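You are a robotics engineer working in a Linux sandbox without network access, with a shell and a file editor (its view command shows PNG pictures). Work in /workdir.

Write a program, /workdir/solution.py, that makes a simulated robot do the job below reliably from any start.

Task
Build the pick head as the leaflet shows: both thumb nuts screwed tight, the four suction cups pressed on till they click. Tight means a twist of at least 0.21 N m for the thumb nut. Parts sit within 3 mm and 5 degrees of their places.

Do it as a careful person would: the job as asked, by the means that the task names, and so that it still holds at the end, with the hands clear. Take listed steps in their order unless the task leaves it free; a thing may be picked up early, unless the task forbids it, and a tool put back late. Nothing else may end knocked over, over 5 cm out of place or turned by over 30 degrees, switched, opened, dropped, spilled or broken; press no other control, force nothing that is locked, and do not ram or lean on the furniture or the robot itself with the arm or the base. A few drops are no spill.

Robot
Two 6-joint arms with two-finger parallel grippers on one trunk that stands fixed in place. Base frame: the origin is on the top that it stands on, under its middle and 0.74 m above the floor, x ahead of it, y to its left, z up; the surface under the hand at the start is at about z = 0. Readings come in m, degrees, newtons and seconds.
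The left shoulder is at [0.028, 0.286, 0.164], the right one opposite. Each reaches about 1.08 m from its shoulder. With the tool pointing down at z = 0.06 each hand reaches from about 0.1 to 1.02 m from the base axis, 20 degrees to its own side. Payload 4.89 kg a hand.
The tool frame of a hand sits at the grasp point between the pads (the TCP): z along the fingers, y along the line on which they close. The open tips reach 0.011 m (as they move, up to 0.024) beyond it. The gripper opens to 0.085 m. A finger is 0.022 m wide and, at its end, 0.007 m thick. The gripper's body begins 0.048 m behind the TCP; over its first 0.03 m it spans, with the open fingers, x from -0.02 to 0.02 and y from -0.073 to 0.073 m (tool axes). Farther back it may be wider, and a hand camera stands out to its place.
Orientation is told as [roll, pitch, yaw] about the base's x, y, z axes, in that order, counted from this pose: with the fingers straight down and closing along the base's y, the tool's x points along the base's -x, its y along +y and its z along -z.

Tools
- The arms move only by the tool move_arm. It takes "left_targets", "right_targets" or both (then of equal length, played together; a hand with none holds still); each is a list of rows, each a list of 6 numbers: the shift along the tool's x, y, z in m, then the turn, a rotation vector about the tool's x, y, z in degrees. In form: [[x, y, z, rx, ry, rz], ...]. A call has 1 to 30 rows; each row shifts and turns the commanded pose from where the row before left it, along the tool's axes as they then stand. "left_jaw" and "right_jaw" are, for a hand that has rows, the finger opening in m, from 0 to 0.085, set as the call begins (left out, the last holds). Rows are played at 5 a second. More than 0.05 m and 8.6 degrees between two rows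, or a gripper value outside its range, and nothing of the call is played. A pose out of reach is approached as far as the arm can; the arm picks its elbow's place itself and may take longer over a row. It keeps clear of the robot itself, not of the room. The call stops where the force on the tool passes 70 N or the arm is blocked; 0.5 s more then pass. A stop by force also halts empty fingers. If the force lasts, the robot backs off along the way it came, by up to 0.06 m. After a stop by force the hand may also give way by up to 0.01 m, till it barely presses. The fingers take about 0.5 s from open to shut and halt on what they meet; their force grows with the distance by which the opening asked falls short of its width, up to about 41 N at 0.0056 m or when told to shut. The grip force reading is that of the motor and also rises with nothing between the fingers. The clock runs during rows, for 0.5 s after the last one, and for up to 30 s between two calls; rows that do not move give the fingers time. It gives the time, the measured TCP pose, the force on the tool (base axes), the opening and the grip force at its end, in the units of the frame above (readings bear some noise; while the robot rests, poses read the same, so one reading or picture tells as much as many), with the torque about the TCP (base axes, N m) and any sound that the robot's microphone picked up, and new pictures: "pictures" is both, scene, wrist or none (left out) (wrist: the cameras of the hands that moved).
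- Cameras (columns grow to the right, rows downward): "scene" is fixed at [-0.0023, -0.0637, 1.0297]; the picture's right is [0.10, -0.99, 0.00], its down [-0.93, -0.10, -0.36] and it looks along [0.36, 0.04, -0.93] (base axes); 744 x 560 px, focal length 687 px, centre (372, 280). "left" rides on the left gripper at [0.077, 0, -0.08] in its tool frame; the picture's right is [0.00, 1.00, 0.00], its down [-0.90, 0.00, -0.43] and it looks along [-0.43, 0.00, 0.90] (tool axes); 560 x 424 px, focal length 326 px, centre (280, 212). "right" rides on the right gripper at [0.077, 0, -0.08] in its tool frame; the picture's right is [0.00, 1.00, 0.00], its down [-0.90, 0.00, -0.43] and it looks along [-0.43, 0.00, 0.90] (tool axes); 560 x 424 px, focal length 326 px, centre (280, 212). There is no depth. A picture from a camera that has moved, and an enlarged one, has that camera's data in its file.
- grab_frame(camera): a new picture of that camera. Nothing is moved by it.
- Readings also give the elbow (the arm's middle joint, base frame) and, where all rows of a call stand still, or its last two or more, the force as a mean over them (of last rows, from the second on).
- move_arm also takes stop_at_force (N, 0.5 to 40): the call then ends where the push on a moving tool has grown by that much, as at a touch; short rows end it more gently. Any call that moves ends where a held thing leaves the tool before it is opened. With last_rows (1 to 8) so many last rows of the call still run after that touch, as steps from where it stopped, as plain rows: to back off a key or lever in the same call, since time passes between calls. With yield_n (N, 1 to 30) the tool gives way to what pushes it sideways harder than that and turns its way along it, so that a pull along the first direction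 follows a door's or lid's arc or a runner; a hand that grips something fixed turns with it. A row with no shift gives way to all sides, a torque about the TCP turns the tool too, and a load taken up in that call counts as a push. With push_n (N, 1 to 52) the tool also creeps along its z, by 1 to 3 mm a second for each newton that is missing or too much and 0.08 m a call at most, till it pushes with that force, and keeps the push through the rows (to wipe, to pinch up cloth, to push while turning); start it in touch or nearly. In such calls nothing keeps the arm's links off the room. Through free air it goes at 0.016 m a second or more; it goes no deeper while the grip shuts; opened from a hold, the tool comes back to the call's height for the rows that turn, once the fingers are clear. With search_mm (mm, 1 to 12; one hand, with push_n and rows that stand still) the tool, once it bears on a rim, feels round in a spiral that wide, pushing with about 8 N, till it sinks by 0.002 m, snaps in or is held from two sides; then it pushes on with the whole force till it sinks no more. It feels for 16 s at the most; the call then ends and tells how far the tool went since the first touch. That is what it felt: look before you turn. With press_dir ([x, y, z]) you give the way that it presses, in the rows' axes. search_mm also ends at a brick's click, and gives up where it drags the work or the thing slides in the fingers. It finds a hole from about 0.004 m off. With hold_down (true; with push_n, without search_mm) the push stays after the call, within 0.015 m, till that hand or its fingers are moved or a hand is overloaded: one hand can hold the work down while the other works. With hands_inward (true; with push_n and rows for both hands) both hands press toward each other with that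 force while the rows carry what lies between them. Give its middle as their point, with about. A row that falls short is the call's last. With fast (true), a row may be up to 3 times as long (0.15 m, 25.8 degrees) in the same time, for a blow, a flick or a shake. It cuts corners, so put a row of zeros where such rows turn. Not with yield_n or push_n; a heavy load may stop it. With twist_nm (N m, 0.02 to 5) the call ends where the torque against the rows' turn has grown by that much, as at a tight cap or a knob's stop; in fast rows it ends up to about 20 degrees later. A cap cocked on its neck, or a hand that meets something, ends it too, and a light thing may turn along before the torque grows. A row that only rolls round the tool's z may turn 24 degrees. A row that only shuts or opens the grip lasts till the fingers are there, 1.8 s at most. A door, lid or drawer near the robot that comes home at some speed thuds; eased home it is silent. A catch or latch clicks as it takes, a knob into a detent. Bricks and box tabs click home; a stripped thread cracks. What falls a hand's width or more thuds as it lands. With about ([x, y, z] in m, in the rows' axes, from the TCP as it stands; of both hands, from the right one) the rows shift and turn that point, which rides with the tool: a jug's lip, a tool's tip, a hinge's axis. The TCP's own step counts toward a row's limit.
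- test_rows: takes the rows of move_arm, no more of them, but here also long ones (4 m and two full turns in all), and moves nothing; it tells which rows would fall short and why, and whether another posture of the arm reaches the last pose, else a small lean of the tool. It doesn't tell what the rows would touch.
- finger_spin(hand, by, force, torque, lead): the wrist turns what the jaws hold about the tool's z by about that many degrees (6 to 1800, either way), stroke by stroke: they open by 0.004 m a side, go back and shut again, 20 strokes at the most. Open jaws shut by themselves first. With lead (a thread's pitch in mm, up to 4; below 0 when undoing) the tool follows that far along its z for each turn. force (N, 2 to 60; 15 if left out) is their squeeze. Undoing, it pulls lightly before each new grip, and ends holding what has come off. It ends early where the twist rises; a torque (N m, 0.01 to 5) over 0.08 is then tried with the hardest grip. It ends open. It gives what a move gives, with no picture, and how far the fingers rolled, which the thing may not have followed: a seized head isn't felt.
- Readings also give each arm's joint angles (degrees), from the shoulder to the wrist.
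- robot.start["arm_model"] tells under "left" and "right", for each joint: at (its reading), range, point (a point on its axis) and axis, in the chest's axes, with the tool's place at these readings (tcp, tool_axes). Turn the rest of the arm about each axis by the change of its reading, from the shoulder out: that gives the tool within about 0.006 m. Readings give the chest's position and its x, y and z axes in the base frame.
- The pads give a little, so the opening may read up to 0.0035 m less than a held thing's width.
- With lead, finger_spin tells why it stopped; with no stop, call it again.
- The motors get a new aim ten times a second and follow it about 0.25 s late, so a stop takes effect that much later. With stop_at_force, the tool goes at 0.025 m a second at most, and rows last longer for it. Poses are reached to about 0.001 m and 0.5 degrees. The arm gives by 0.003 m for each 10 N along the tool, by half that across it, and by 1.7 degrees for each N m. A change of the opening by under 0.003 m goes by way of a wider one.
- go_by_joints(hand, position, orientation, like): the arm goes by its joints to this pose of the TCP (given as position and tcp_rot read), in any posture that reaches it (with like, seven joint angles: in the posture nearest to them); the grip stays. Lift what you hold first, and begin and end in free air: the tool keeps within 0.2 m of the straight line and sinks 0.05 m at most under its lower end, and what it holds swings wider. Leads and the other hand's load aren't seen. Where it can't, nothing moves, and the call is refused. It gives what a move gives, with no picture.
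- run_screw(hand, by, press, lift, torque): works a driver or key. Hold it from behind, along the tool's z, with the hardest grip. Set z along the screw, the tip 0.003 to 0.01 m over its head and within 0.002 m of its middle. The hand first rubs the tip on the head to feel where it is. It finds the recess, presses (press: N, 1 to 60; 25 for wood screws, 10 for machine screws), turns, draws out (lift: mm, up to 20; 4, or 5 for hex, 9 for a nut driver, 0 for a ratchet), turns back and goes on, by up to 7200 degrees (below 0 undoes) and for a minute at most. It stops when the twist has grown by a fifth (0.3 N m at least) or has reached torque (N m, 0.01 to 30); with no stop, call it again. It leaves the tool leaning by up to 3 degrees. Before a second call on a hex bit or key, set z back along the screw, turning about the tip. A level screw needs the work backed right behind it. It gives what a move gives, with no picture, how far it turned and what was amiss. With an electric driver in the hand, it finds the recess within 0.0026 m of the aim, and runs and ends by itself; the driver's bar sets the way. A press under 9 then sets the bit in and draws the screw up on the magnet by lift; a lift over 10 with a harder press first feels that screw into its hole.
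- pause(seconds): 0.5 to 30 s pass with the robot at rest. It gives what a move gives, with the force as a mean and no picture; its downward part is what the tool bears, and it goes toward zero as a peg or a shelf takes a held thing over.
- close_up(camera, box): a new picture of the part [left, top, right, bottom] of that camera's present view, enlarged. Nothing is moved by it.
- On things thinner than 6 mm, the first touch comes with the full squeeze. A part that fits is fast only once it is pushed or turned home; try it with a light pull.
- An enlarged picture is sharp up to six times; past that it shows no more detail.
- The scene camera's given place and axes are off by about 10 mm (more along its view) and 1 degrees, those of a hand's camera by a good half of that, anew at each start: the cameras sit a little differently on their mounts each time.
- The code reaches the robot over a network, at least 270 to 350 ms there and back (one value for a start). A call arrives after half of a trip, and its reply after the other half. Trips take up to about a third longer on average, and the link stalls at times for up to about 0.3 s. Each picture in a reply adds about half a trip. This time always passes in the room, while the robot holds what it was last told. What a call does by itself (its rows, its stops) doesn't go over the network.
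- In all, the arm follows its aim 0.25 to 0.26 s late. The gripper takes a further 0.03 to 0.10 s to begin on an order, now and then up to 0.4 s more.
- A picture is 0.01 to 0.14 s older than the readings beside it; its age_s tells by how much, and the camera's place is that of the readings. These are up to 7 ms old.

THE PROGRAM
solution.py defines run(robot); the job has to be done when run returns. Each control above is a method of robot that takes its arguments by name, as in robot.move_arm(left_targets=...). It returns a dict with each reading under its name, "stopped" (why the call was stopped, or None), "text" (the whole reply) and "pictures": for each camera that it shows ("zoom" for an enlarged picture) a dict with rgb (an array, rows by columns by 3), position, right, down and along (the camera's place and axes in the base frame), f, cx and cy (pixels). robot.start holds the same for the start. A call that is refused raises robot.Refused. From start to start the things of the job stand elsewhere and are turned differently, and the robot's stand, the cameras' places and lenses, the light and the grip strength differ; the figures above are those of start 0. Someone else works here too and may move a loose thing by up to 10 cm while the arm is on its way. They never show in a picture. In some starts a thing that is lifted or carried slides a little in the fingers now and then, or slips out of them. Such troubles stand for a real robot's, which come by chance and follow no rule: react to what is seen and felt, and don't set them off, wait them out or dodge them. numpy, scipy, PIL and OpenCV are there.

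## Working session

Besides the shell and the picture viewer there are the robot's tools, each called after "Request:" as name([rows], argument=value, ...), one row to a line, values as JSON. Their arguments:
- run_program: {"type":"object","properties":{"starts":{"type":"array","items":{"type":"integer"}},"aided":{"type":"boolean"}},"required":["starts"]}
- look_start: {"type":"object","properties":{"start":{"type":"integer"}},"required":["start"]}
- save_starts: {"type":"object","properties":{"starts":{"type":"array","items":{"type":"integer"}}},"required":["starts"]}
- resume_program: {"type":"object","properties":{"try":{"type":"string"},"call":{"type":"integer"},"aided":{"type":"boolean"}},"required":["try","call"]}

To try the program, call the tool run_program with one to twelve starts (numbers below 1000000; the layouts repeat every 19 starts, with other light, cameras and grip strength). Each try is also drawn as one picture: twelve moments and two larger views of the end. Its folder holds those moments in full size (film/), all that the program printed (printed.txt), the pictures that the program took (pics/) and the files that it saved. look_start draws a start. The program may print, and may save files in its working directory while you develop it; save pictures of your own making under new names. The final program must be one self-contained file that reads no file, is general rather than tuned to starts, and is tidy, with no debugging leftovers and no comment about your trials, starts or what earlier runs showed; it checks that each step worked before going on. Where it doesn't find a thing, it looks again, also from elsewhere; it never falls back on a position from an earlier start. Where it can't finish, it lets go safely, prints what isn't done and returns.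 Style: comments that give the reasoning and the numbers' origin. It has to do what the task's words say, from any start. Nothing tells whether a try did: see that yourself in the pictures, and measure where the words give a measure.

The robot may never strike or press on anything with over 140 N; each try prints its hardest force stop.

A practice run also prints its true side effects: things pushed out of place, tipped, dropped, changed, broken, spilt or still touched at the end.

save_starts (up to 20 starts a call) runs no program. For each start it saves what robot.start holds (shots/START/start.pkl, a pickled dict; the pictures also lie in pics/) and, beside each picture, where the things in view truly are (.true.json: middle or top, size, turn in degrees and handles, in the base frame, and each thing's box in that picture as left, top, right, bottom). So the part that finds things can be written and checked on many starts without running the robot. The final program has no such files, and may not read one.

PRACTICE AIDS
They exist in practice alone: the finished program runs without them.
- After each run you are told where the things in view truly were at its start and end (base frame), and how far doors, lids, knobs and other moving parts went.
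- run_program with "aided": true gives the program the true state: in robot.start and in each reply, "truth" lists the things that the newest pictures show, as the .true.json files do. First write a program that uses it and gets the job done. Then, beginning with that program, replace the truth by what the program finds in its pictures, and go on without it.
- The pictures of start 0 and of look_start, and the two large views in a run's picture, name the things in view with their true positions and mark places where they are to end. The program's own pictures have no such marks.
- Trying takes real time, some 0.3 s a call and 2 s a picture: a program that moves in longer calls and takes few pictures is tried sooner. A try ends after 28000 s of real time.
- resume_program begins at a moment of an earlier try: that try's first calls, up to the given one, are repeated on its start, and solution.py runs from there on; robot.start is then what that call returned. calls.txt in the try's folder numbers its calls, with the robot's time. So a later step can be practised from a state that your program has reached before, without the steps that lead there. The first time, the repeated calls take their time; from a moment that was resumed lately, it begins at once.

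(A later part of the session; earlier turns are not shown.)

View /workdir/runs/041_start8815/film.png

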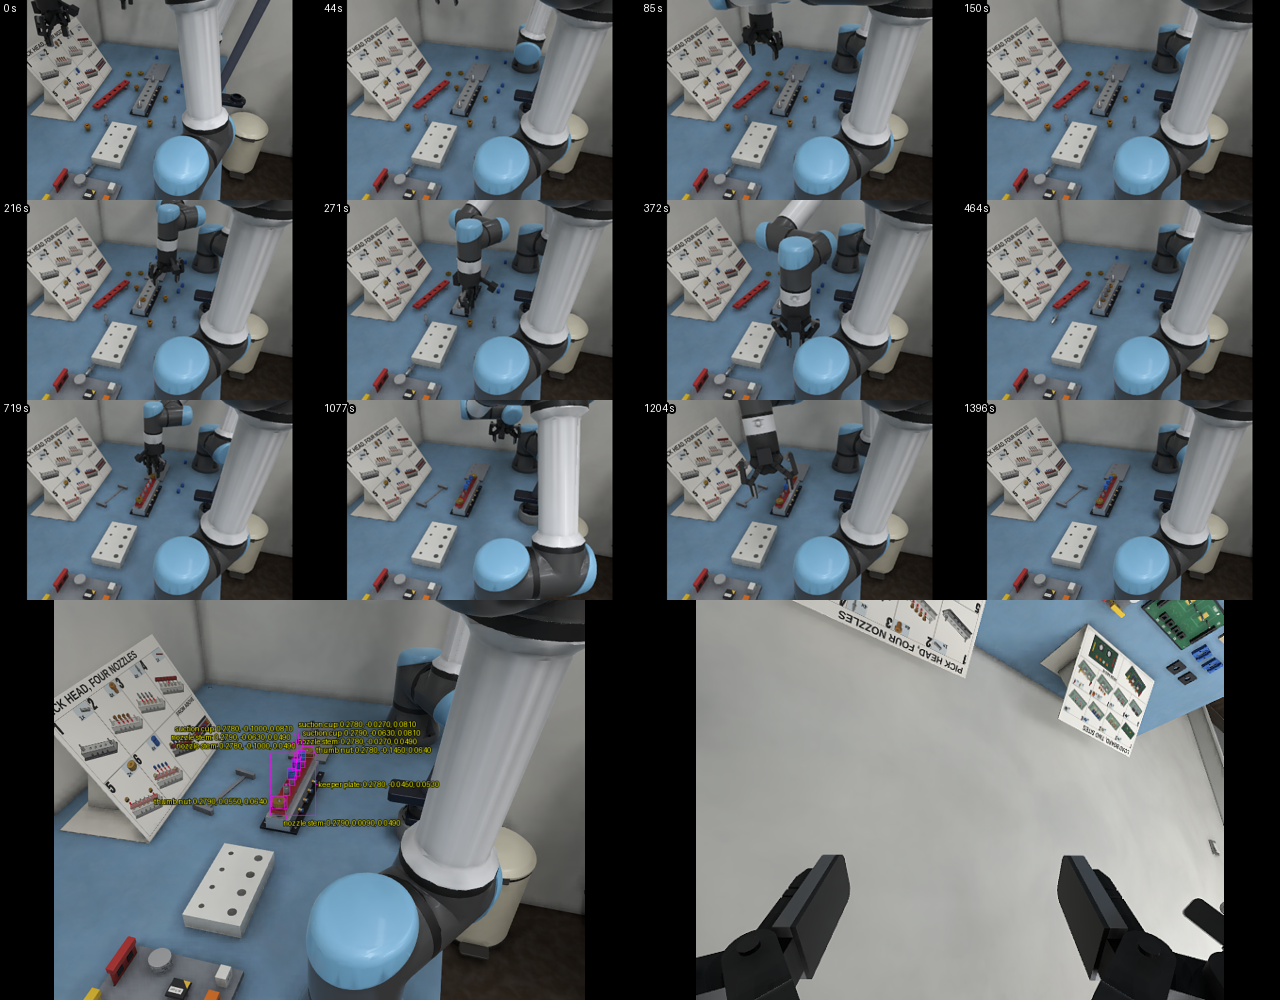

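View /workdir/runs/041_start9485/film.png

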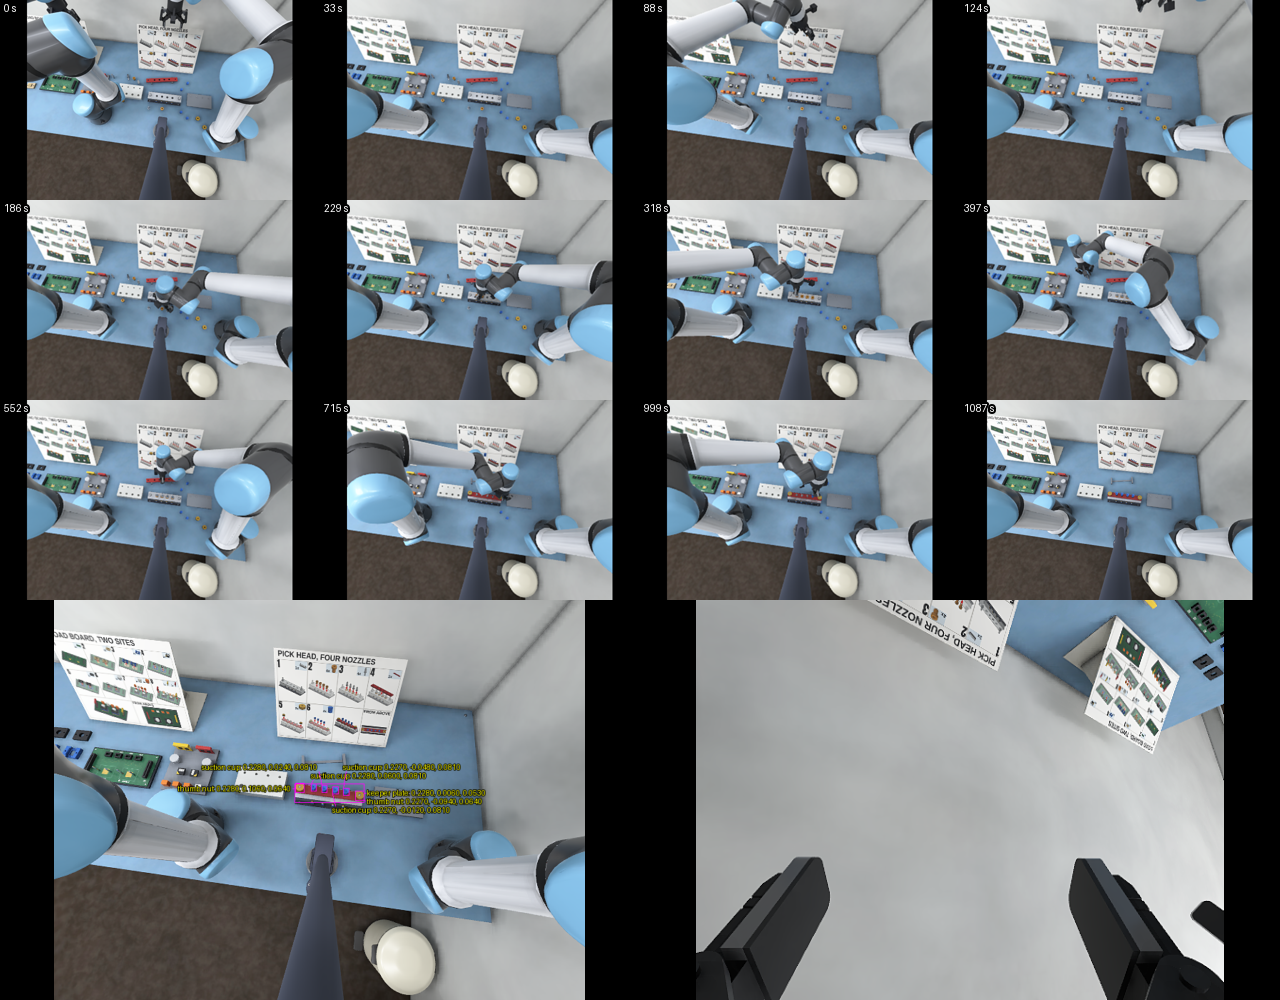

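```bash
cd /workdir; cat dev/trace.py; cd dev; python trace.py 041_start8815 880 1400 2>&1 | cut -c1-150 | head -150; cat mont.py
```

```text
import sys,glob,json,re
from off import *
run=sys.argv[1]; a,b=float(sys.argv[2]),float(sys.argv[3])
calls=[l.split() for l in open(f'/workdir/runs/{run}/calls.txt')]
pics=[f for f in sorted(glob.glob(f'/workdir/runs/{run}/pics/*.json')) if '/000_' not in f]
pc=[c for c in calls if c[3] in('grab_frame','close_up')]
print(len(pics),len(pc))
for c,f in zip(pc,pics):
    if a<=float(c[1])<=b and c[3]=='grab_frame':
        j=json.load(open(f)); cam=frame(np.c_[j['right'],j['down'],j['along']],j['position']); t=cam@np.linalg.inv(CAMERA)
        print(c[0],c[1],f.split('/')[-1][:-5],(t[:3,3]*1000).round(),'z',t[:3,2].round(2),'x',t[:3,0].round(2), '+zoom' if any(int(d[0])==int(c[0])+1 for d in pc) else '')
202 202
321 907.7 365_right [281.  55. 155.] z [ 0.01 -0.   -1.  ] x [-0.06 -1.    0.  ] +zoom
325 919.7 370_left [ 157. -137.   91.] z [ 0.  0. -1.] x [-0.26  0.97  0.  ] +zoom
332 931.4 377_left [ 278. -100.  161.] z [ 0. -0. -1.] x [-0.25  0.97 -0.  ] +zoom
339 940.2 384_left [278. -99. 160.] z [ 0. -0. -1.] x [-0.25  0.97 -0.  ] +zoom
342 943.9 387_left [ 145. -195.   93.] z [-0.01  0.   -1.  ] x [-0.22  0.98  0.  ] +zoom
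349 955.7 394_left [281. -63. 165.] z [ 0.01  0.   -1.  ] x [0. 1. 0.] +zoom
358 968.2 404_left [279. -60. 163.] z [-0.01  0.   -1.  ] x [0.01 1.   0.  ] +zoom
362 983.1 408_right [ 340. -447.   92.] z [ 0. -0. -1.] x [-0.18  0.98 -0.  ] +zoom
369 996.5 415_right [274. -28. 162.] z [ 0. -0. -1.] x [-0.7   0.71 -0.  ] +zoom
377 1007.3 423_right [278. -27. 161.] z [ 0.  0. -1.] x [-0.7   0.71  0.  ] +zoom
384 1026.6 431_right [ 228. -328.  184.] z [-0.17 -0.29 -0.94] x [ 0.47  0.82 -0.33] 
386 1031.5 433_right [ 206. -437.  304.] z [-0.41  0.11 -0.9 ] x [-0.87  0.23  0.43] 
388 1036.0 435_right [ 172. -394.  305.] z [ 0.   -0.43 -0.9 ] x [-0.   -0.9   0.43] 
391 1054.5 438_left [ 189. -423.   92.] z [-0.69 -0.15 -0.71] x [-0.69 -0.16  0.7 ] 
400 1077.7 448_left [ 171. -316.  180.] z [-0.   -0.34 -0.94] x [-0.    0.94 -0.34] 
402 1083.5 450_left [ 156. -399.  307.] z [ 0.22 -0.37 -0.9 ] x [ 0.46 -0.78  0.43] 
405 1094.6 453_left [ 272. -374.  183.] z [-0.29 -0.17 -0.94] x [ 0.82  0.47 -0.33] 
407 1098.6 455_left [ 267. -327.  316.] z [ 0.42 -0.11 -0.9 ] x [ 0.87 -0.23  0.43] 
409 1101.6 457_left [ 149. -155.  314.] z [ 0.38  0.22 -0.9 ] x [0.78 0.45 0.43] 
411 1105.4 459_left [396. 118. 313.] z [ 0.31  0.3  -0.9 ] x [0.64 0.64 0.43] 
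413 1107.9 461_left [423. 234. 314.] z [ 0.22  0.37 -0.9 ] x [0.45 0.78 0.43] 
415 1111.3 463_left [121. 112. 318.] z [ 0.    0.43 -0.9 ] x [0.   0.9  0.43] 
418 1120.0 466_left [  70. -175.  313.] z [-0.37  0.22 -0.9 ] x [-0.78  0.45  0.43] 
420 1125.4 468_left [ 473. -400.  317.] z [ 0.11 -0.41 -0.9 ] x [ 0.23 -0.87  0.43] 
422 1132.7 470_left [512.  37. 316.] z [ 0.11 -0.42 -0.9 ] x [ 0.23 -0.87  0.43] 
425 1143.0 474_right [ 156. -465.  312.] z [-0.21 -0.38 -0.9 ] x [-0.45 -0.78  0.43] 
429 1159.4 478_left [ 107. -267.  301.] z [ 0.01  0.01 -1.  ] x [0.87 0.5  0.02] 
433 1177.2 482_right [ 580. -440.  315.] z [-0.21 -0.37 -0.9 ] x [-0.45 -0.78  0.43] 
436 1186.8 485_right [ 96. 235. 299.] z [ 0.01  0.   -1.  ] x [ 0.97 -0.26  0.01] 
439 1196.9 488_right [541. 376. 315.] z [ 0.22  0.38 -0.9 ] x [0.44 0.78 0.43] 
442 1206.7 492_right [169. 226. 247.] z [-0.29  0.16 -0.94] x [ 0.82 -0.47 -0.33] 
445 1217.7 495_right [ 298. -440.  338.] z [-0.32 -0.08 -0.94] x [ 0.91  0.24 -0.33] 
447 1223.0 497_right [ 293. -258.  300.] z [-0.    0.01 -1.  ] x [-0.26  0.97  0.01] 
449 1226.7 499_right [312.  31. 300.] z [ 0.01  0.01 -1.  ] x [0.5  0.87 0.01] 
451 1230.5 501_right [328. 276. 299.] z [-0.  0. -1.] x [-0.71  0.71  0.01] 
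453 1234.7 503_right [188. 255. 301.] z [-0. -0. -1.] x [-0.71 -0.71  0.  ] 
455 1238.4 505_right [  98. -102.  318.] z [-0.21 -0.37 -0.9 ] x [-0.45 -0.78  0.43] 
458 1248.5 508_right [ 547. -385.  302.] z [ 0.01  0.   -1.  ] x [0.87 0.5  0.01] 
461 1257.8 511_right [503.  85. 296.] z [ 0.    0.01 -1.  ] x [-0.    1.    0.01] 
463 1261.7 513_right [421. 310. 299.] z [-0.01  0.   -1.  ] x [-0.97  0.26  0.01] 
465 1267.1 515_right [129. 179. 300.] z [ 0.01 -0.01 -1.  ] x [ 0.5  -0.87  0.01] 
467 1270.7 518_right [ 219. -115.  246.] z [-0.33 -0.   -0.94] x [ 0.94  0.   -0.33] 
470 1279.8 521_right [ 470. -367.  300.] z [-0.    0.01 -1.  ] x [-0.5   0.87  0.01] 
472 1283.5 523_right [ 260. -326.  248.] z [-0.17 -0.28 -0.94] x [ 0.47  0.82 -0.33] 
474 1287.3 525_right [319.  10. 299.] z [ 0.    0.01 -1.  ] x [-0.    1.    0.01] 
476 1291.5 527_right [460. 244. 297.] z [-0.01  0.   -1.  ] x [-1.    0.    0.01] 
478 1297.8 529_right [118. 298. 299.] z [ 0.01 -0.   -1.  ] x [ 0.97 -0.26  0.01] 
481 1309.1 532_right [ 296. -442.  335.] z [-0.32 -0.09 -0.94] x [ 0.91  0.24 -0.33] 
483 1311.2 534_right [ 296. -442.  335.] z [-0.32 -0.08 -0.94] x [ 0.91  0.24 -0.33] 
485 1314.8 536_right [ 211. -324.  220.] z [-0.16 -0.29 -0.94] x [ 0.47  0.82 -0.33] +zoom
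488 1321.1 539_right [ 170. -449.  271.] z [-0.42 -0.11 -0.9 ] x [-0.87 -0.23  0.43] +zoom
492 1333.5 543_left [ 237. -355.  212.] z [-0.24 -0.24 -0.94] x [ 0.66  0.67 -0.34] +zoom
495 1336.2 546_left [ 235. -355.  212.] z [-0.24 -0.24 -0.94] x [ 0.66  0.67 -0.34] +zoom
500 1341.0 552_left [ 249. -338.  246.] z [-0.23 -0.23 -0.94] x [ 0.67  0.67 -0.33] 
502 1343.1 554_left [ 250. -338.  247.] z [-0.23 -0.23 -0.94] x [ 0.67  0.67 -0.33] 
504 1345.5 556_left [ 278. -374.  247.] z [-0.29 -0.17 -0.94] x [ 0.82  0.47 -0.33] 
506 1348.2 558_left [ 234. -354.  211.] z [-0.24 -0.23 -0.94] x [ 0.67  0.66 -0.33] +zoom
509 1350.8 561_left [ 234. -354.  211.] z [-0.24 -0.23 -0.94] x [ 0.67  0.66 -0.33] +zoom
514 1355.8 566_left [ 252. -337.  245.] z [-0.23 -0.24 -0.94] x [ 0.67  0.67 -0.33] 
516 1357.9 568_left [ 251. -337.  246.] z [-0.23 -0.24 -0.94] x [ 0.67  0.67 -0.33] 
518 1360.3 570_left [ 278. -374.  247.] z [-0.29 -0.17 -0.94] x [ 0.81  0.48 -0.33] 
520 1363.0 572_left [ 233. -354.  212.] z [-0.24 -0.24 -0.94] x [ 0.66  0.67 -0.34] +zoom
523 1365.7 575_left [ 234. -354.  213.] z [-0.24 -0.24 -0.94] x [ 0.66  0.67 -0.34] +zoom
528 1370.6 580_left [ 249. -336.  247.] z [-0.23 -0.23 -0.94] x [ 0.67  0.67 -0.33] 
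530 1372.7 582_left [ 250. -337.  246.] z [-0.23 -0.23 -0.94] x [ 0.67  0.67 -0.33] 
532 1375.1 584_left [ 277. -376.  247.] z [-0.29 -0.17 -0.94] x [ 0.82  0.47 -0.33] 
534 1377.7 586_left [ 233. -353.  212.] z [-0.23 -0.24 -0.94] x [ 0.67  0.67 -0.33] +zoom
537 1380.4 589_left [ 233. -353.  212.] z [-0.23 -0.24 -0.94] x [ 0.67  0.67 -0.33] +zoom
542 1385.2 594_left [ 252. -338.  249.] z [-0.23 -0.23 -0.94] x [ 0.67  0.67 -0.33] 
544 1387.3 596_left [ 251. -339.  248.] z [-0.23 -0.23 -0.94] x [ 0.67  0.67 -0.33] 
546 1389.7 598_left [ 279. -376.  247.] z [-0.29 -0.17 -0.94] x [ 0.82  0.47 -0.34] 
import sys
from PIL import Image
# mont.py out cols scale files...
out,cols,sc=sys.argv[1],int(sys.argv[2]),float(sys.argv[3])
ims=[Image.open(f).convert('RGB') for f in sys.argv[4:]]
ims=[i.resize((int(i.width*sc),int(i.height*sc)),Image.LANCZOS) if sc!=1 else i for i in ims]
w=max(i.width for i in ims);h=max(i.height for i in ims)
W=Image.new('RGB',(w*cols,h*((len(ims)+cols-1)//cols)))
for j,i in enumerate(ims): W.paste(i,((j%cols)*w,(j//cols)*h))
W.save(out)
```

```bash
cd /workdir; sed -n 380,406p runs/041_start8815/calls.txt; P=runs/041_start8815/pics; python dev/mont.py /tmp/m8815.png 3 0.85 $P/431_right.png $P/433_right.png $P/435_right.png $P/438_left.png $P/448_left.png $P/453_left.png; ls $P | head -80 | tr '\n' ' '; cd dev;  python trace.py 041_start8815 0 200 2>&1 | cut -c1-150 | head -50
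```

```text
380 1021.3 s move_arm
381 1022.3 s move_arm
382 1023.4 s move_arm
383 1026.3 s move_arm
384 1026.6 s grab_frame
385 1031.1 s move_arm
386 1031.5 s grab_frame
387 1035.7 s move_arm
388 1036.0 s grab_frame
389 1048.1 s move_arm
390 1054.2 s move_arm
391 1054.5 s grab_frame
392 1057.2 s move_arm
393 1061.4 s move_arm
394 1063.1 s move_arm
395 1064.3 s move_arm
396 1065.3 s move_arm
397 1066.6 s move_arm
398 1073.5 s move_arm
399 1077.4 s move_arm
400 1077.7 s grab_frame
401 1083.2 s move_arm
402 1083.5 s grab_frame
403 1090.6 s move_arm
404 1094.3 s move_arm
405 1094.6 s grab_frame
406 1098.2 s move_arm
000_left.json 000_left.png 000_right.json 000_right.png 000_scene.json 000_scene.png 008_left.json 008_left.png 010_left.json 010_left.png 013_left.json 013_left.png 017_right.json 017_right.png 021_right.json 021_right.png 024_right.json 024_right.png 026_right.json 026_right.png 029_right.json 029_right.png 031_right.json 031_right.png 035_right.json 035_right.png 038_right.json 038_right.png 043_left.json 043_left.png 050_right.json 050_right.png 053_right.json 053_right.png 055_right.json 055_right.png 059_right.json 059_right.png 063_right.json 063_right.png 065_right.json 065_right.png 069_left.json 069_left.png 072_left.json 072_left.png 074_left.json 074_left.png 075_zoom.json 075_zoom.png 078_left.json 078_left.png 079_zoom.json 079_zoom.png 081_left.json 081_left.png 082_zoom.json 082_zoom.png 085_left.json 085_left.png 086_zoom.json 086_zoom.png 090_right.json 090_right.png 091_zoom.json 091_zoom.png 098_right.json 098_right.png 099_zoom.json 099_zoom.png 105_right.json 105_right.png 106_zoom.json 106_zoom.png 109_right.json 109_right.png 110_zoom.json 110_zoom.png 116_right.json 116_right.png 202 202
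6 14.3 008_left [335. -98. 440.] z [-0.43  0.   -0.9 ] x [-0.9   0.    0.43] 
8 17.4 010_left [204. -90. 335.] z [-0.01 -0.   -1.  ] x [-0.87 -0.5   0.01] 
10 21.6 013_left [ 339. -127.  336.] z [ 0.01 -0.   -1.  ] x [ 0.5  -0.87  0.01] 
13 31.6 017_right [239.  48. 338.] z [-0.01  0.01 -1.  ] x [-0.5   0.86  0.01] 
16 40.1 021_right [387. -66. 335.] z [ 0.01  0.   -1.  ] x [ 0.97 -0.26  0.01] 
18 44.5 024_right [ 476. -378.  314.] z [ 0.   -0.43 -0.9 ] x [-0.   -0.9   0.43] 
20 46.9 026_right [ 389. -422.  315.] z [-0.11 -0.42 -0.9 ] x [-0.23 -0.87  0.43] 
22 53.1 029_right [276. 307. 311.] z [-0.43 -0.   -0.9 ] x [-0.9   0.    0.43] 
24 57.3 031_right [501. 311. 314.] z [-0.    0.43 -0.9 ] x [-0.    0.9   0.43] 
27 67.0 035_right [508. 314. 315.] z [ 0.42 -0.11 -0.9 ] x [ 0.87 -0.24  0.43] 
29 73.3 038_right [ 510. -244.  299.] z [-0.   -0.01 -1.  ] x [-0.5  -0.87  0.01] 
33 88.2 043_left [ 109. -227.  299.] z [ 0.01  0.   -1.  ] x [0.7  0.71 0.01] 
38 109.9 050_right [ 68. 230. 316.] z [-0.37  0.21 -0.9 ] x [-0.78  0.45  0.43] 
40 117.3 053_right [ 93. 234. 296.] z [ 0.01 -0.01 -1.  ] x [ 0.71 -0.71  0.01] 
42 120.0 055_right [170. 226. 247.] z [-0.28  0.17 -0.94] x [ 0.82 -0.47 -0.33] 
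45 130.9 059_right [ 212. -465.  247.] z [-0.32 -0.09 -0.94] x [ 0.91  0.24 -0.33] 
48 140.1 063_right [277. -57. 145.] z [ 0.   -0.01 -1.  ] x [-0.26 -0.97  0.01] 
50 144.3 065_right [292. -49. 145.] z [ 0.01 -0.   -1.  ] x [ 0.97 -0.26  0.01] 
53 155.2 069_left [272. -54. 145.] z [-0.01 -0.01 -1.  ] x [-0.5  -0.87  0.01] 
55 159.4 072_left [270. -40. 148.] z [-0.01  0.01 -1.  ] x [-0.87  0.5   0.01] 
57 167.1 074_left [359. 139. 161.] z [ 0.07  0.04 -1.  ] x [-0.87 -0.49 -0.08] +zoom
60 171.8 078_left [388. 131. 162.] z [-0.04  0.07 -1.  ] x [ 0.5  -0.86 -0.08] +zoom
63 175.6 081_left [355. 317. 103.] z [-0.09  0.32 -0.94] x [ 0.25 -0.91 -0.33] +zoom
66 179.3 085_left [317. 320. 109.] z [ 0.17  0.29 -0.94] x [-0.47 -0.81 -0.34] +zoom
70 192.6 090_right [436. 198. 103.] z [ 0.  0. -1.] x [-0.99  0.13 -0.  ] +zoom
```

View /tmp/m8815.png

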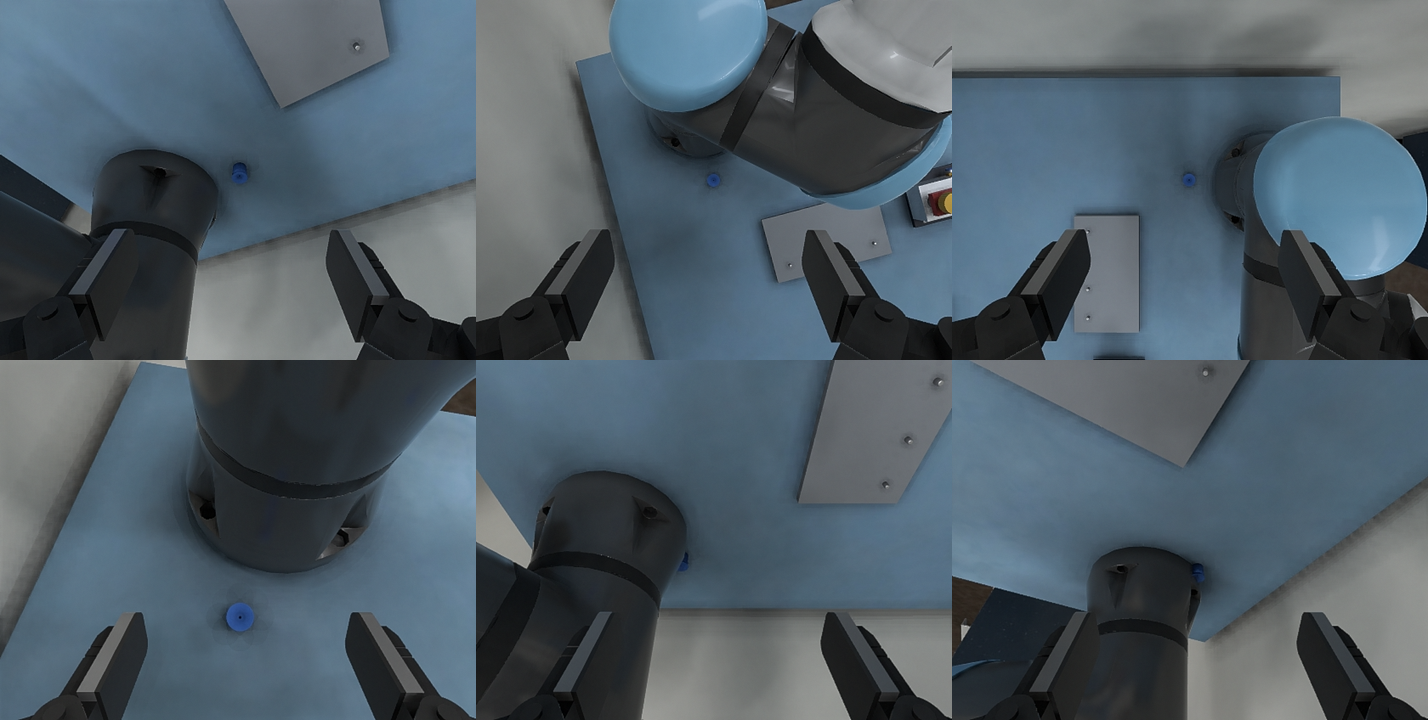

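```bash
cd /workdir; ls src; wc -l src/*
```

```text
10_base.py
20_shapes.py
30_arm.py
40_view.py
50_bench.py
60_hand.py
70_survey.py
80_plan.py
90_job.py
   132 src/10_base.py
   172 src/20_shapes.py
   158 src/30_arm.py
   406 src/40_view.py
   150 src/50_bench.py
   330 src/60_hand.py
   319 src/70_survey.py
   223 src/80_plan.py
   330 src/90_job.py
  2220 total
```

```bash
cd /workdir; cat src/60_hand.py
```

```text
# -------------------------------------------------------------------- moving

# Raised high, with the shoulder swung back so that the other hand can reach in under it.
PARKED = np.radians([35, -5, 22, 60, 90, 0])
SELF_GAP = 0.035  # the arm's controller balks at some postures with less room than this
ROW_SHIFT, ROW_TURN = 0.045, math.radians(7.8)  # a little under the limits for one row
STILL = 2  # rows of rest before a picture, which may be 0.14 s old
TOUCH = 6  # newtons: ten times the force reading's noise


def straight(start, goal, stride=ROW_SHIFT):
    """The poses, one to a row, on the straight way to the goal."""
    step = difference(goal, start)
    count = math.ceil(max(np.linalg.norm(step[:3]) / stride, np.linalg.norm(step[3:]) / ROW_TURN, 1))
    return [nudged(start, step * (i + 1) / count) for i in range(count)]


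def crowding(own_gap):
    """The cost of a posture with so little room to the robot itself: 15 at 30 mm, 60 at 20 mm."""
    return 60 * (np.maximum(SELF_GAP + 0.005 - own_gap, 0) / 0.02) ** 2


def travel_time(a, b):
    """Seconds between two postures. The joints near the shoulder carry the hand farther, so need more rows."""
    return (abs(a - b) * [3, 2.5, 2, 1.5, 1.5, 1.5]).max(-1)


class Hand:
    """One arm with its gripper and camera. While it works, the other one is parked."""

    def __init__(self, name, robot, readings, bench):
        self.name, self.robot, self.readings, self.bench = name, robot, readings, bench
        self.linkage = Linkage(name, robot.start)
        self.parked_spheres = self.linkage.all_spheres(PARKED, WIDE_OPEN)
        self.other = None
        self.mount, self.bench_tint = CAMERA, 0.0
        self.aim, self.aim_age = self.pose, 1
        self.perch = self.aim[2, 3]  # the height at which its last free travel ended
        self.load, self.width = None, 0.0  # the held part, posed in the tool frame, and its width between the pads
        self.clicked = False
        self.mishaps = []  # postures from which something went wrong, each with the cost of trying it again

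    def reading(self, name):
        return self.readings[f"{self.name}_{name}"]

    @property
    def pose(self):
        return frame(tool_axes(*self.reading("tcp_rot")), self.reading("position"))

    @property
    def joints(self):
        return np.radians(np.delete(self.reading("joint angles"), 2))

    @property
    def opening(self):
        return self.reading("opening")

    @property
    def is_parked(self):
        return abs(self.joints - PARKED).max() < 0.05

    @property
    def held(self):
        return Thing(self.load.shape, self.pose @ self.load.pose)

    @property
    def overhead(self):
        """The way out after coming down to something."""
        return shifted(self.aim, max(self.perch - self.aim[2, 3], 0) * UP)

    @property
    def has_grip(self):
        """Whether the opening suits the part's width; the pads give by up to 3.5 mm."""
        return -0.0045 < self.opening - self.width < 0.002

    def spheres(self):
        spheres = self.linkage.all_spheres(self.joints, round(self.opening, 3))
        return np.vstack([spheres, carry_spheres(self.held.pose, self.load.shape.spheres)]) if self.load else spheres

    def heed(self, reply, aim=None):
        """Takes in a reply, and raises a setback if the held part is gone.

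        Rows count from the commanded pose, which can't be read. As each move ends up to 1 mm
        off it at random, it is estimated by a running mean.
        """
        self.readings.update(reply)
        self.clicked |= bool(re.search("heard:.*(snap|click)", reply["text"]))
        self.aim_age = 0 if aim is None else self.aim_age + 1
        if aim is None:
            self.aim = self.pose
        else:
            self.aim = nudged(aim, difference(self.pose, aim) / min(self.aim_age, 3))
        if self.load and not self.has_grip:
            raise Setback(f"the {self.load.shape.name} has left the fingers")
        return reply

    def play(self, poses, jaw=None, rest=0, **options):
        """Runs through the poses and stays for some rows; the reply's "stopped" tells if it didn't."""
        steps = [np.linalg.inv(before) @ after for before, after in itertools.pairwise([self.aim, *poses])]
        rows = [np.r_[step[:3, 3], np.degrees(rotvec(step[:3, :3]))].tolist() for step in steps] + [[0] * 6] * rest
        if jaw is not None:
            options[f"{self.name}_jaw"] = float(jaw)
        for i in range(0, len(rows), 30):  # the most that one call takes
            reply = self.robot.move_arm(**{f"{self.name}_targets": rows[i:i + 30]}, **options)
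            if "out of reach" in reply["text"]:
                self.heed(reply)
                self.mishaps.append((self.joints, 40))
                self.ease()
                raise OutOfReach(f"the {self.name} arm fell short")
            if reply["stopped"] or "push_n" in options:
                return self.heed(reply)
        return self.heed(reply, poses[-1] if len(poses) else self.aim)

    def ease(self):
        """After a balk, steps 3 mm aside, the way that leaves the most room to the robot itself."""
        steps = [turn(UP, yaw) @ X * 0.003 for yaw in range(0, 360, 45)]
        q, _ = self.linkage.inverse(np.array([shifted(self.aim, step) for step in steps]))
        step = steps[self.gaps(q, self.opening)[0].argmax()] @ self.aim[:3, :3]
        self.heed(self.robot.move_arm(**{f"{self.name}_targets": [[*step.tolist(), 0, 0, 0]]}))

    def move(self, goal, jaw=None, rest=0):
        """In a straight line, through what should be free air."""
        self.run_through(straight(self.aim, goal), jaw, rest)

    def run_through(self, poses, jaw=None, rest=0):
        if stopped := self.play(poses, jaw, rest)["stopped"]:
            raise Setback(f"the {self.name} arm stopped: {stopped}")

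    def feel(self, goal, force=TOUCH):
        """Creeps toward the goal; tells whether it touched something on the way."""
        return bool(self.play(straight(self.aim, goal, 0.004), stop_at_force=force)["stopped"])

    def press(self, force, **options):
        """Presses straight down, however the tool leans."""
        self.play([], rest=3, push_n=force, press_dir=(-self.aim[2, :3]).tolist(), **options)

    def set_jaw(self, jaw):
        self.play([], jaw, rest=1)

    def let_go(self, jaw=None):
        """Opens only a little, so as not to touch the neighbours, and rises clear."""
        self.load = None
        self.set_jaw(jaw or min(self.opening + 0.008, WIDE_OPEN))
        self.rise()

    def rise(self):
        """Goes back up; if the fingers have shut too near a pedestal, only after backing off it."""
        lack = KEEP_OFF + 0.002 - self.bench.off_pedestals(self.aim, self.opening)
        if lack > 0:
            away = min(self.aim[:3, 3] * [1, 1, 0] - self.bench.pedestals, key=np.linalg.norm)
            self.move(shifted(self.aim, lack * (unit(away) + UP / 2)))
        self.move(self.overhead)

    def gaps(self, q, jaw, gripper=True):
        """For a stack of postures: the room to the robot itself, and to all else (with or without the gripper)."""
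        root, fore, wrist = self.linkage.spheres(q)
        tool = hand_spheres(round(jaw, 3))
        if self.load is not None:
            tool = np.vstack([tool, carry_spheres(self.load.pose, self.load.shape.spheres)])
        tool = carry_spheres(self.linkage.forward(q), tool)
        to_other = sphere_gap(np.concatenate([root, fore, wrist, tool], -2), self.other.parked_spheres)
        to_bench = self.bench.gap(np.concatenate([fore, wrist, *[tool] * gripper], -2))
        return np.minimum(self.linkage.own_gap(q, round(jaw, 3)), to_other), to_bench

    def rows_between(self, a, b):
        """Postures on the straight way through joint space, each within one row of the last."""
        count = 1
        while True:
            q = np.linspace(a, b, count + 1)
            poses = self.linkage.forward(q)
            shift = np.linalg.norm(np.diff(poses[:, :3, 3], axis=0), axis=1).max()
            twist = Rotation.from_matrix(poses[1:, :3, :3] @ np.swapaxes(poses[:-1, :3, :3], 1, 2)).magnitude().max()
            excess = max(shift / ROW_SHIFT, twist / ROW_TURN, abs(q[1] - q[0]).max() / 0.3)
            if excess <= 1:
                return q[1:]
            count = math.ceil(count * excess)

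    def ways(self, ends):
        """Yields postures to go by between two. Low ways come first: what slips out falls less far."""
        poses = self.linkage.forward(ends)
        in_front = frame(FINGERS_DOWN, (0.36, -0.15 * self.linkage.side, 0))  # where the hand can roll freely
        for detour, height in itertools.product((False, True), (0, 0.1, 0.14, 0.2, 0.27, 0.34, 0.42)):
            stops = np.array([poses[0], *[in_front] * 2 * detour, poses[1]])
            stops[:, 2, 3] = np.maximum(stops[:, 2, 3], height)
            q, able = self.linkage.inverse(stops, spare=0)
            q[:, 5] = ends[:, 5].repeat(1 + detour)
            yield q[able]
        # Out of a tight corner, no plain way may lead; then clear postures round both ends are tried at random.
        q = np.clip(ends + np.random.default_rng(0).normal(0, 0.3, (400, 2, 6)), *0.97 * self.linkage.limits.T)
        own_gap, gap = self.gaps(q, WIDE_OPEN)
        clear = (own_gap > SELF_GAP) & (gap > 0.02) & self.linkage.inverse(self.linkage.forward(q))[1]
        yield from itertools.islice(zip(q[clear[:, 0], 0], q[clear[:, 1], 1]), 60)

    def route(self, goal, jaw):
        """A clear way to the goal posture, failing that a narrow one, or None."""
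        ends, narrow = np.array([self.joints, goal]), []
        own_room, end_room = self.gaps(ends, jaw)
        own_room = min(SELF_GAP, own_room.min() - 0.003)
        for way in self.ways(ends):
            corners = itertools.pairwise([ends[0], *way, goal])
            path = np.vstack([self.rows_between(a, b) for a, b in corners if abs(a - b).max() > 1e-4] or [goal])
            own_gap, gap = self.gaps(path, jaw)
            # 15 mm of room are wanted, but near an end that has less, only a steady gain on the way aside.
            away = self.linkage.forward(path)[:, None, :2, 3] - self.linkage.forward(ends)[:, :2, 3]
            enough = (end_room - 0.002 + 0.1 * np.linalg.norm(away, axis=-1)).min(1)
            lack = max(own_room - own_gap.min(), 0.015 - gap.min(where=gap < enough, initial=1))
            if lack <= 0:
                return path
            if lack < 0.01:
                narrow.append((lack, path))
        return min(narrow, key=first)[1] if narrow else None

    def follow(self, path, jaw=None, rest=0):
        try:
            self.run_through(self.linkage.forward(path), jaw, rest)
        finally:
            self.perch = self.aim[2, 3]

    def travel(self, goal, jaw=None, rest=0):
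        """Goes to the pose by a way that is clear of everything known."""
        self.other.park()
        q, able = self.linkage.inverse(goal, spare=0.01)
        path = self.route(q, max(self.opening, jaw or 0)) if able else None
        if path is None:
            self.mishaps.append((q, 25))
            raise OutOfReach(f"there is no clear way for the {self.name} arm")
        self.follow(path, jaw, rest)

    def park(self):
        if not self.is_parked:
            path = self.route(PARKED, self.opening)
            if path is None:
                raise OutOfReach(f"there is no clear way to park the {self.name} arm")
            self.follow(path)

    def effort(self, q):
        """Roughly the seconds that it takes to get to each posture, parking the other arm included."""
        return travel_time(q, self.joints) + 5 * (not self.other.is_parked)

    def wariness(self, q):
        """An added cost for postures within about 0.4 radians of one from which something went wrong."""
        total = 0
        for bad, cost in self.mishaps:
            apart, roll = abs(q - bad)[..., :5].max(-1), (q - bad)[..., 5]  # the roll matters least
            total += cost * np.exp(-(apart / 0.4) ** 2) * (1 - np.sin(roll) ** 2 / 2)
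        return total

    def picture(self, picture):
        """The view for a camera's picture, smoothed against grain; its pixel indices count from their middles."""
        return View(self, self.pose, cv2.GaussianBlur(picture["rgb"], (0, 0), 0.7), picture["f"],
                    np.array([picture["cx"], picture["cy"]]) - 0.5,
                    np.vstack([self.spheres(), self.other.spheres(), MAST]))

    def look(self):
        reply = self.robot.grab_frame(camera=self.name)
        view = self.picture(reply["pictures"][self.name])
        # The bench's blue fills most of a view; its tint differs from camera to camera.
        blues = blueness(view.rgb)[view.clear]
        blues = blues[(blues > 0.15) & (blues < 0.75)]
        if len(blues) > 0.25 * view.clear.size:
            self.bench_tint = float(np.median(blues))
        return view

    def zoom(self, view, point, radius):
        """An enlargement of the present view round a point. Past six times it would gain nothing."""
        size = np.array(view.rgb.shape[1::-1])
        half = size / 2 * np.clip(2 * radius / view.grain(point) / size[1], 1 / 6, 1)
        middle = np.clip(view.project(point), half, size - half)
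        box_ = np.rint(np.r_[middle - half, middle + half]).astype(int).tolist()
        return self.picture(self.robot.close_up(camera=self.name, box=box_)["pictures"]["zoom"])

    def measure_load(self, view):
        """Corrects how the held part sits in the fingers, where it may have slid.

        One camera judges distance poorly, so a bolder guess has to fit clearly better: the part has
        kept its place, or slid the way its weight pulls, or shifted and turned anyhow between the pads.
        """
        held, tool, shape = self.held, self.pose, self.load.shape
        zoom = [replace(self.zoom(view, held.middle, shape.radius + 0.012), robot=np.empty((0, 4)))]
        half, tip = self.width / 2 + 0.0063, tip_reach(self.width)  # the pads sink in by 0.7 mm
        fingers = [Thing(FINGER, tool @ frame(place=(0, y, tip))) for y in (-half, half)]
        level = unit(np.cross(tool[:3, 1], UP))
        axes = np.c_[level, tool[:3, 1], np.cross(level, tool[:3, 1])]

        def best_fit(guesses, shift, degrees):
            fits = [fit(guess, zoom, spread(shift, degrees, axes), fingers, FINE) for guess in guesses]
            return likeliest(fits, zoom, fingers)

        # It counts as kept if it is within the millimetre that a grip may be off, however little of it shows.
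        kept = likeness(fit(held, zoom, spread(0.0007, 0.5), fingers, FINE), zoom, fingers, fewest=20), held
        slid = best_fit([Thing(shape, shifted(held.pose, move)) for move in shifts((0, 0, 0.012), axes)],
                        (0.0005, 0.0003, 0.002), 0.4)
        tilted = [posed(shape, held.middle, turn(axes[:, 1], tilt) @ held.pose[:3, :3])
                  for tilt in span(24, math.degrees(min(0.05, 0.0012 / shape.radius)))]  # its ends move by 1.2 mm
        turned = best_fit(sift(tilted, shifts((0.01, 0, 0.012), axes, 0.8 * MM), *zoom, fingers, 4),
                          (0.002, 0.0003, 0.003), (0.3, 4, 0.3))
        bolder = [(like - doubt, seen) for (like, seen), doubt in ((slid, 0.08), (turned, 0.14)) if like > FAINT]
        self.load.pose = np.linalg.inv(tool) @ max([kept, *bolder], key=first)[1].pose


def look_at(hands, target, distance, slant=25, unlike=()):
    """Takes a view of the target from about that distance and slant, with one of the hands.

    It picks the handiest place with a free line of sight, turned away from the views in `unlike`.
    """
    options = []
    choices = grid((1, 1.3, 1.7), {slant, 0, 25, 45}, range(0, 360, 15))  # times the distance, slant, yaw
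    axes = np.array([tool_axes(0, CAMERA_TILT - s, yaw) for _, s, yaw in choices])
    eyes = target - distance * choices[:, :1] * (axes @ CAMERA[:3, 2])
    poses = np.array([frame(a, eye - a @ CAMERA[:3, 3]) for a, eye in zip(axes, eyes)])
    drawback = 20 * (choices[:, 0] - 1) + 0.2 * abs(choices[:, 1] - slant)
    for view in unlike:
        apart = Rotation.from_matrix(axes @ view.tool[:3, :3].T).magnitude()
        drawback += 20 * np.maximum(0, 1 - apart / math.radians(90))
    for hand in hands:
        q, able = hand.linkage.inverse(poses)
        cost = drawback + hand.effort(q) + hand.wariness(q)
        options += [(cost[i], hand, q[i], eyes[i]) for i in np.flatnonzero(able)]
    for _, hand, q, eye in sorted(options, key=first):
        sight = chain(target + 0.03 * unit(eye - target), eye, 0.0, 24)
        robot = np.vstack([*hand.linkage.spheres(q), hand.other.parked_spheres, MAST])
        own_gap, gap = hand.gaps(q[None], WIDE_OPEN)
        if own_gap[0] < SELF_GAP or gap[0] < 0.02 or sphere_gap(sight, robot) < 0.01:
            continue
        try:
            hand.travel(hand.linkage.forward(q), None if hand.load else WIDE_OPEN, STILL)
        except OutOfReach:
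            continue
        return hand.look()
    raise OutOfReach("there is no place to look from")
```

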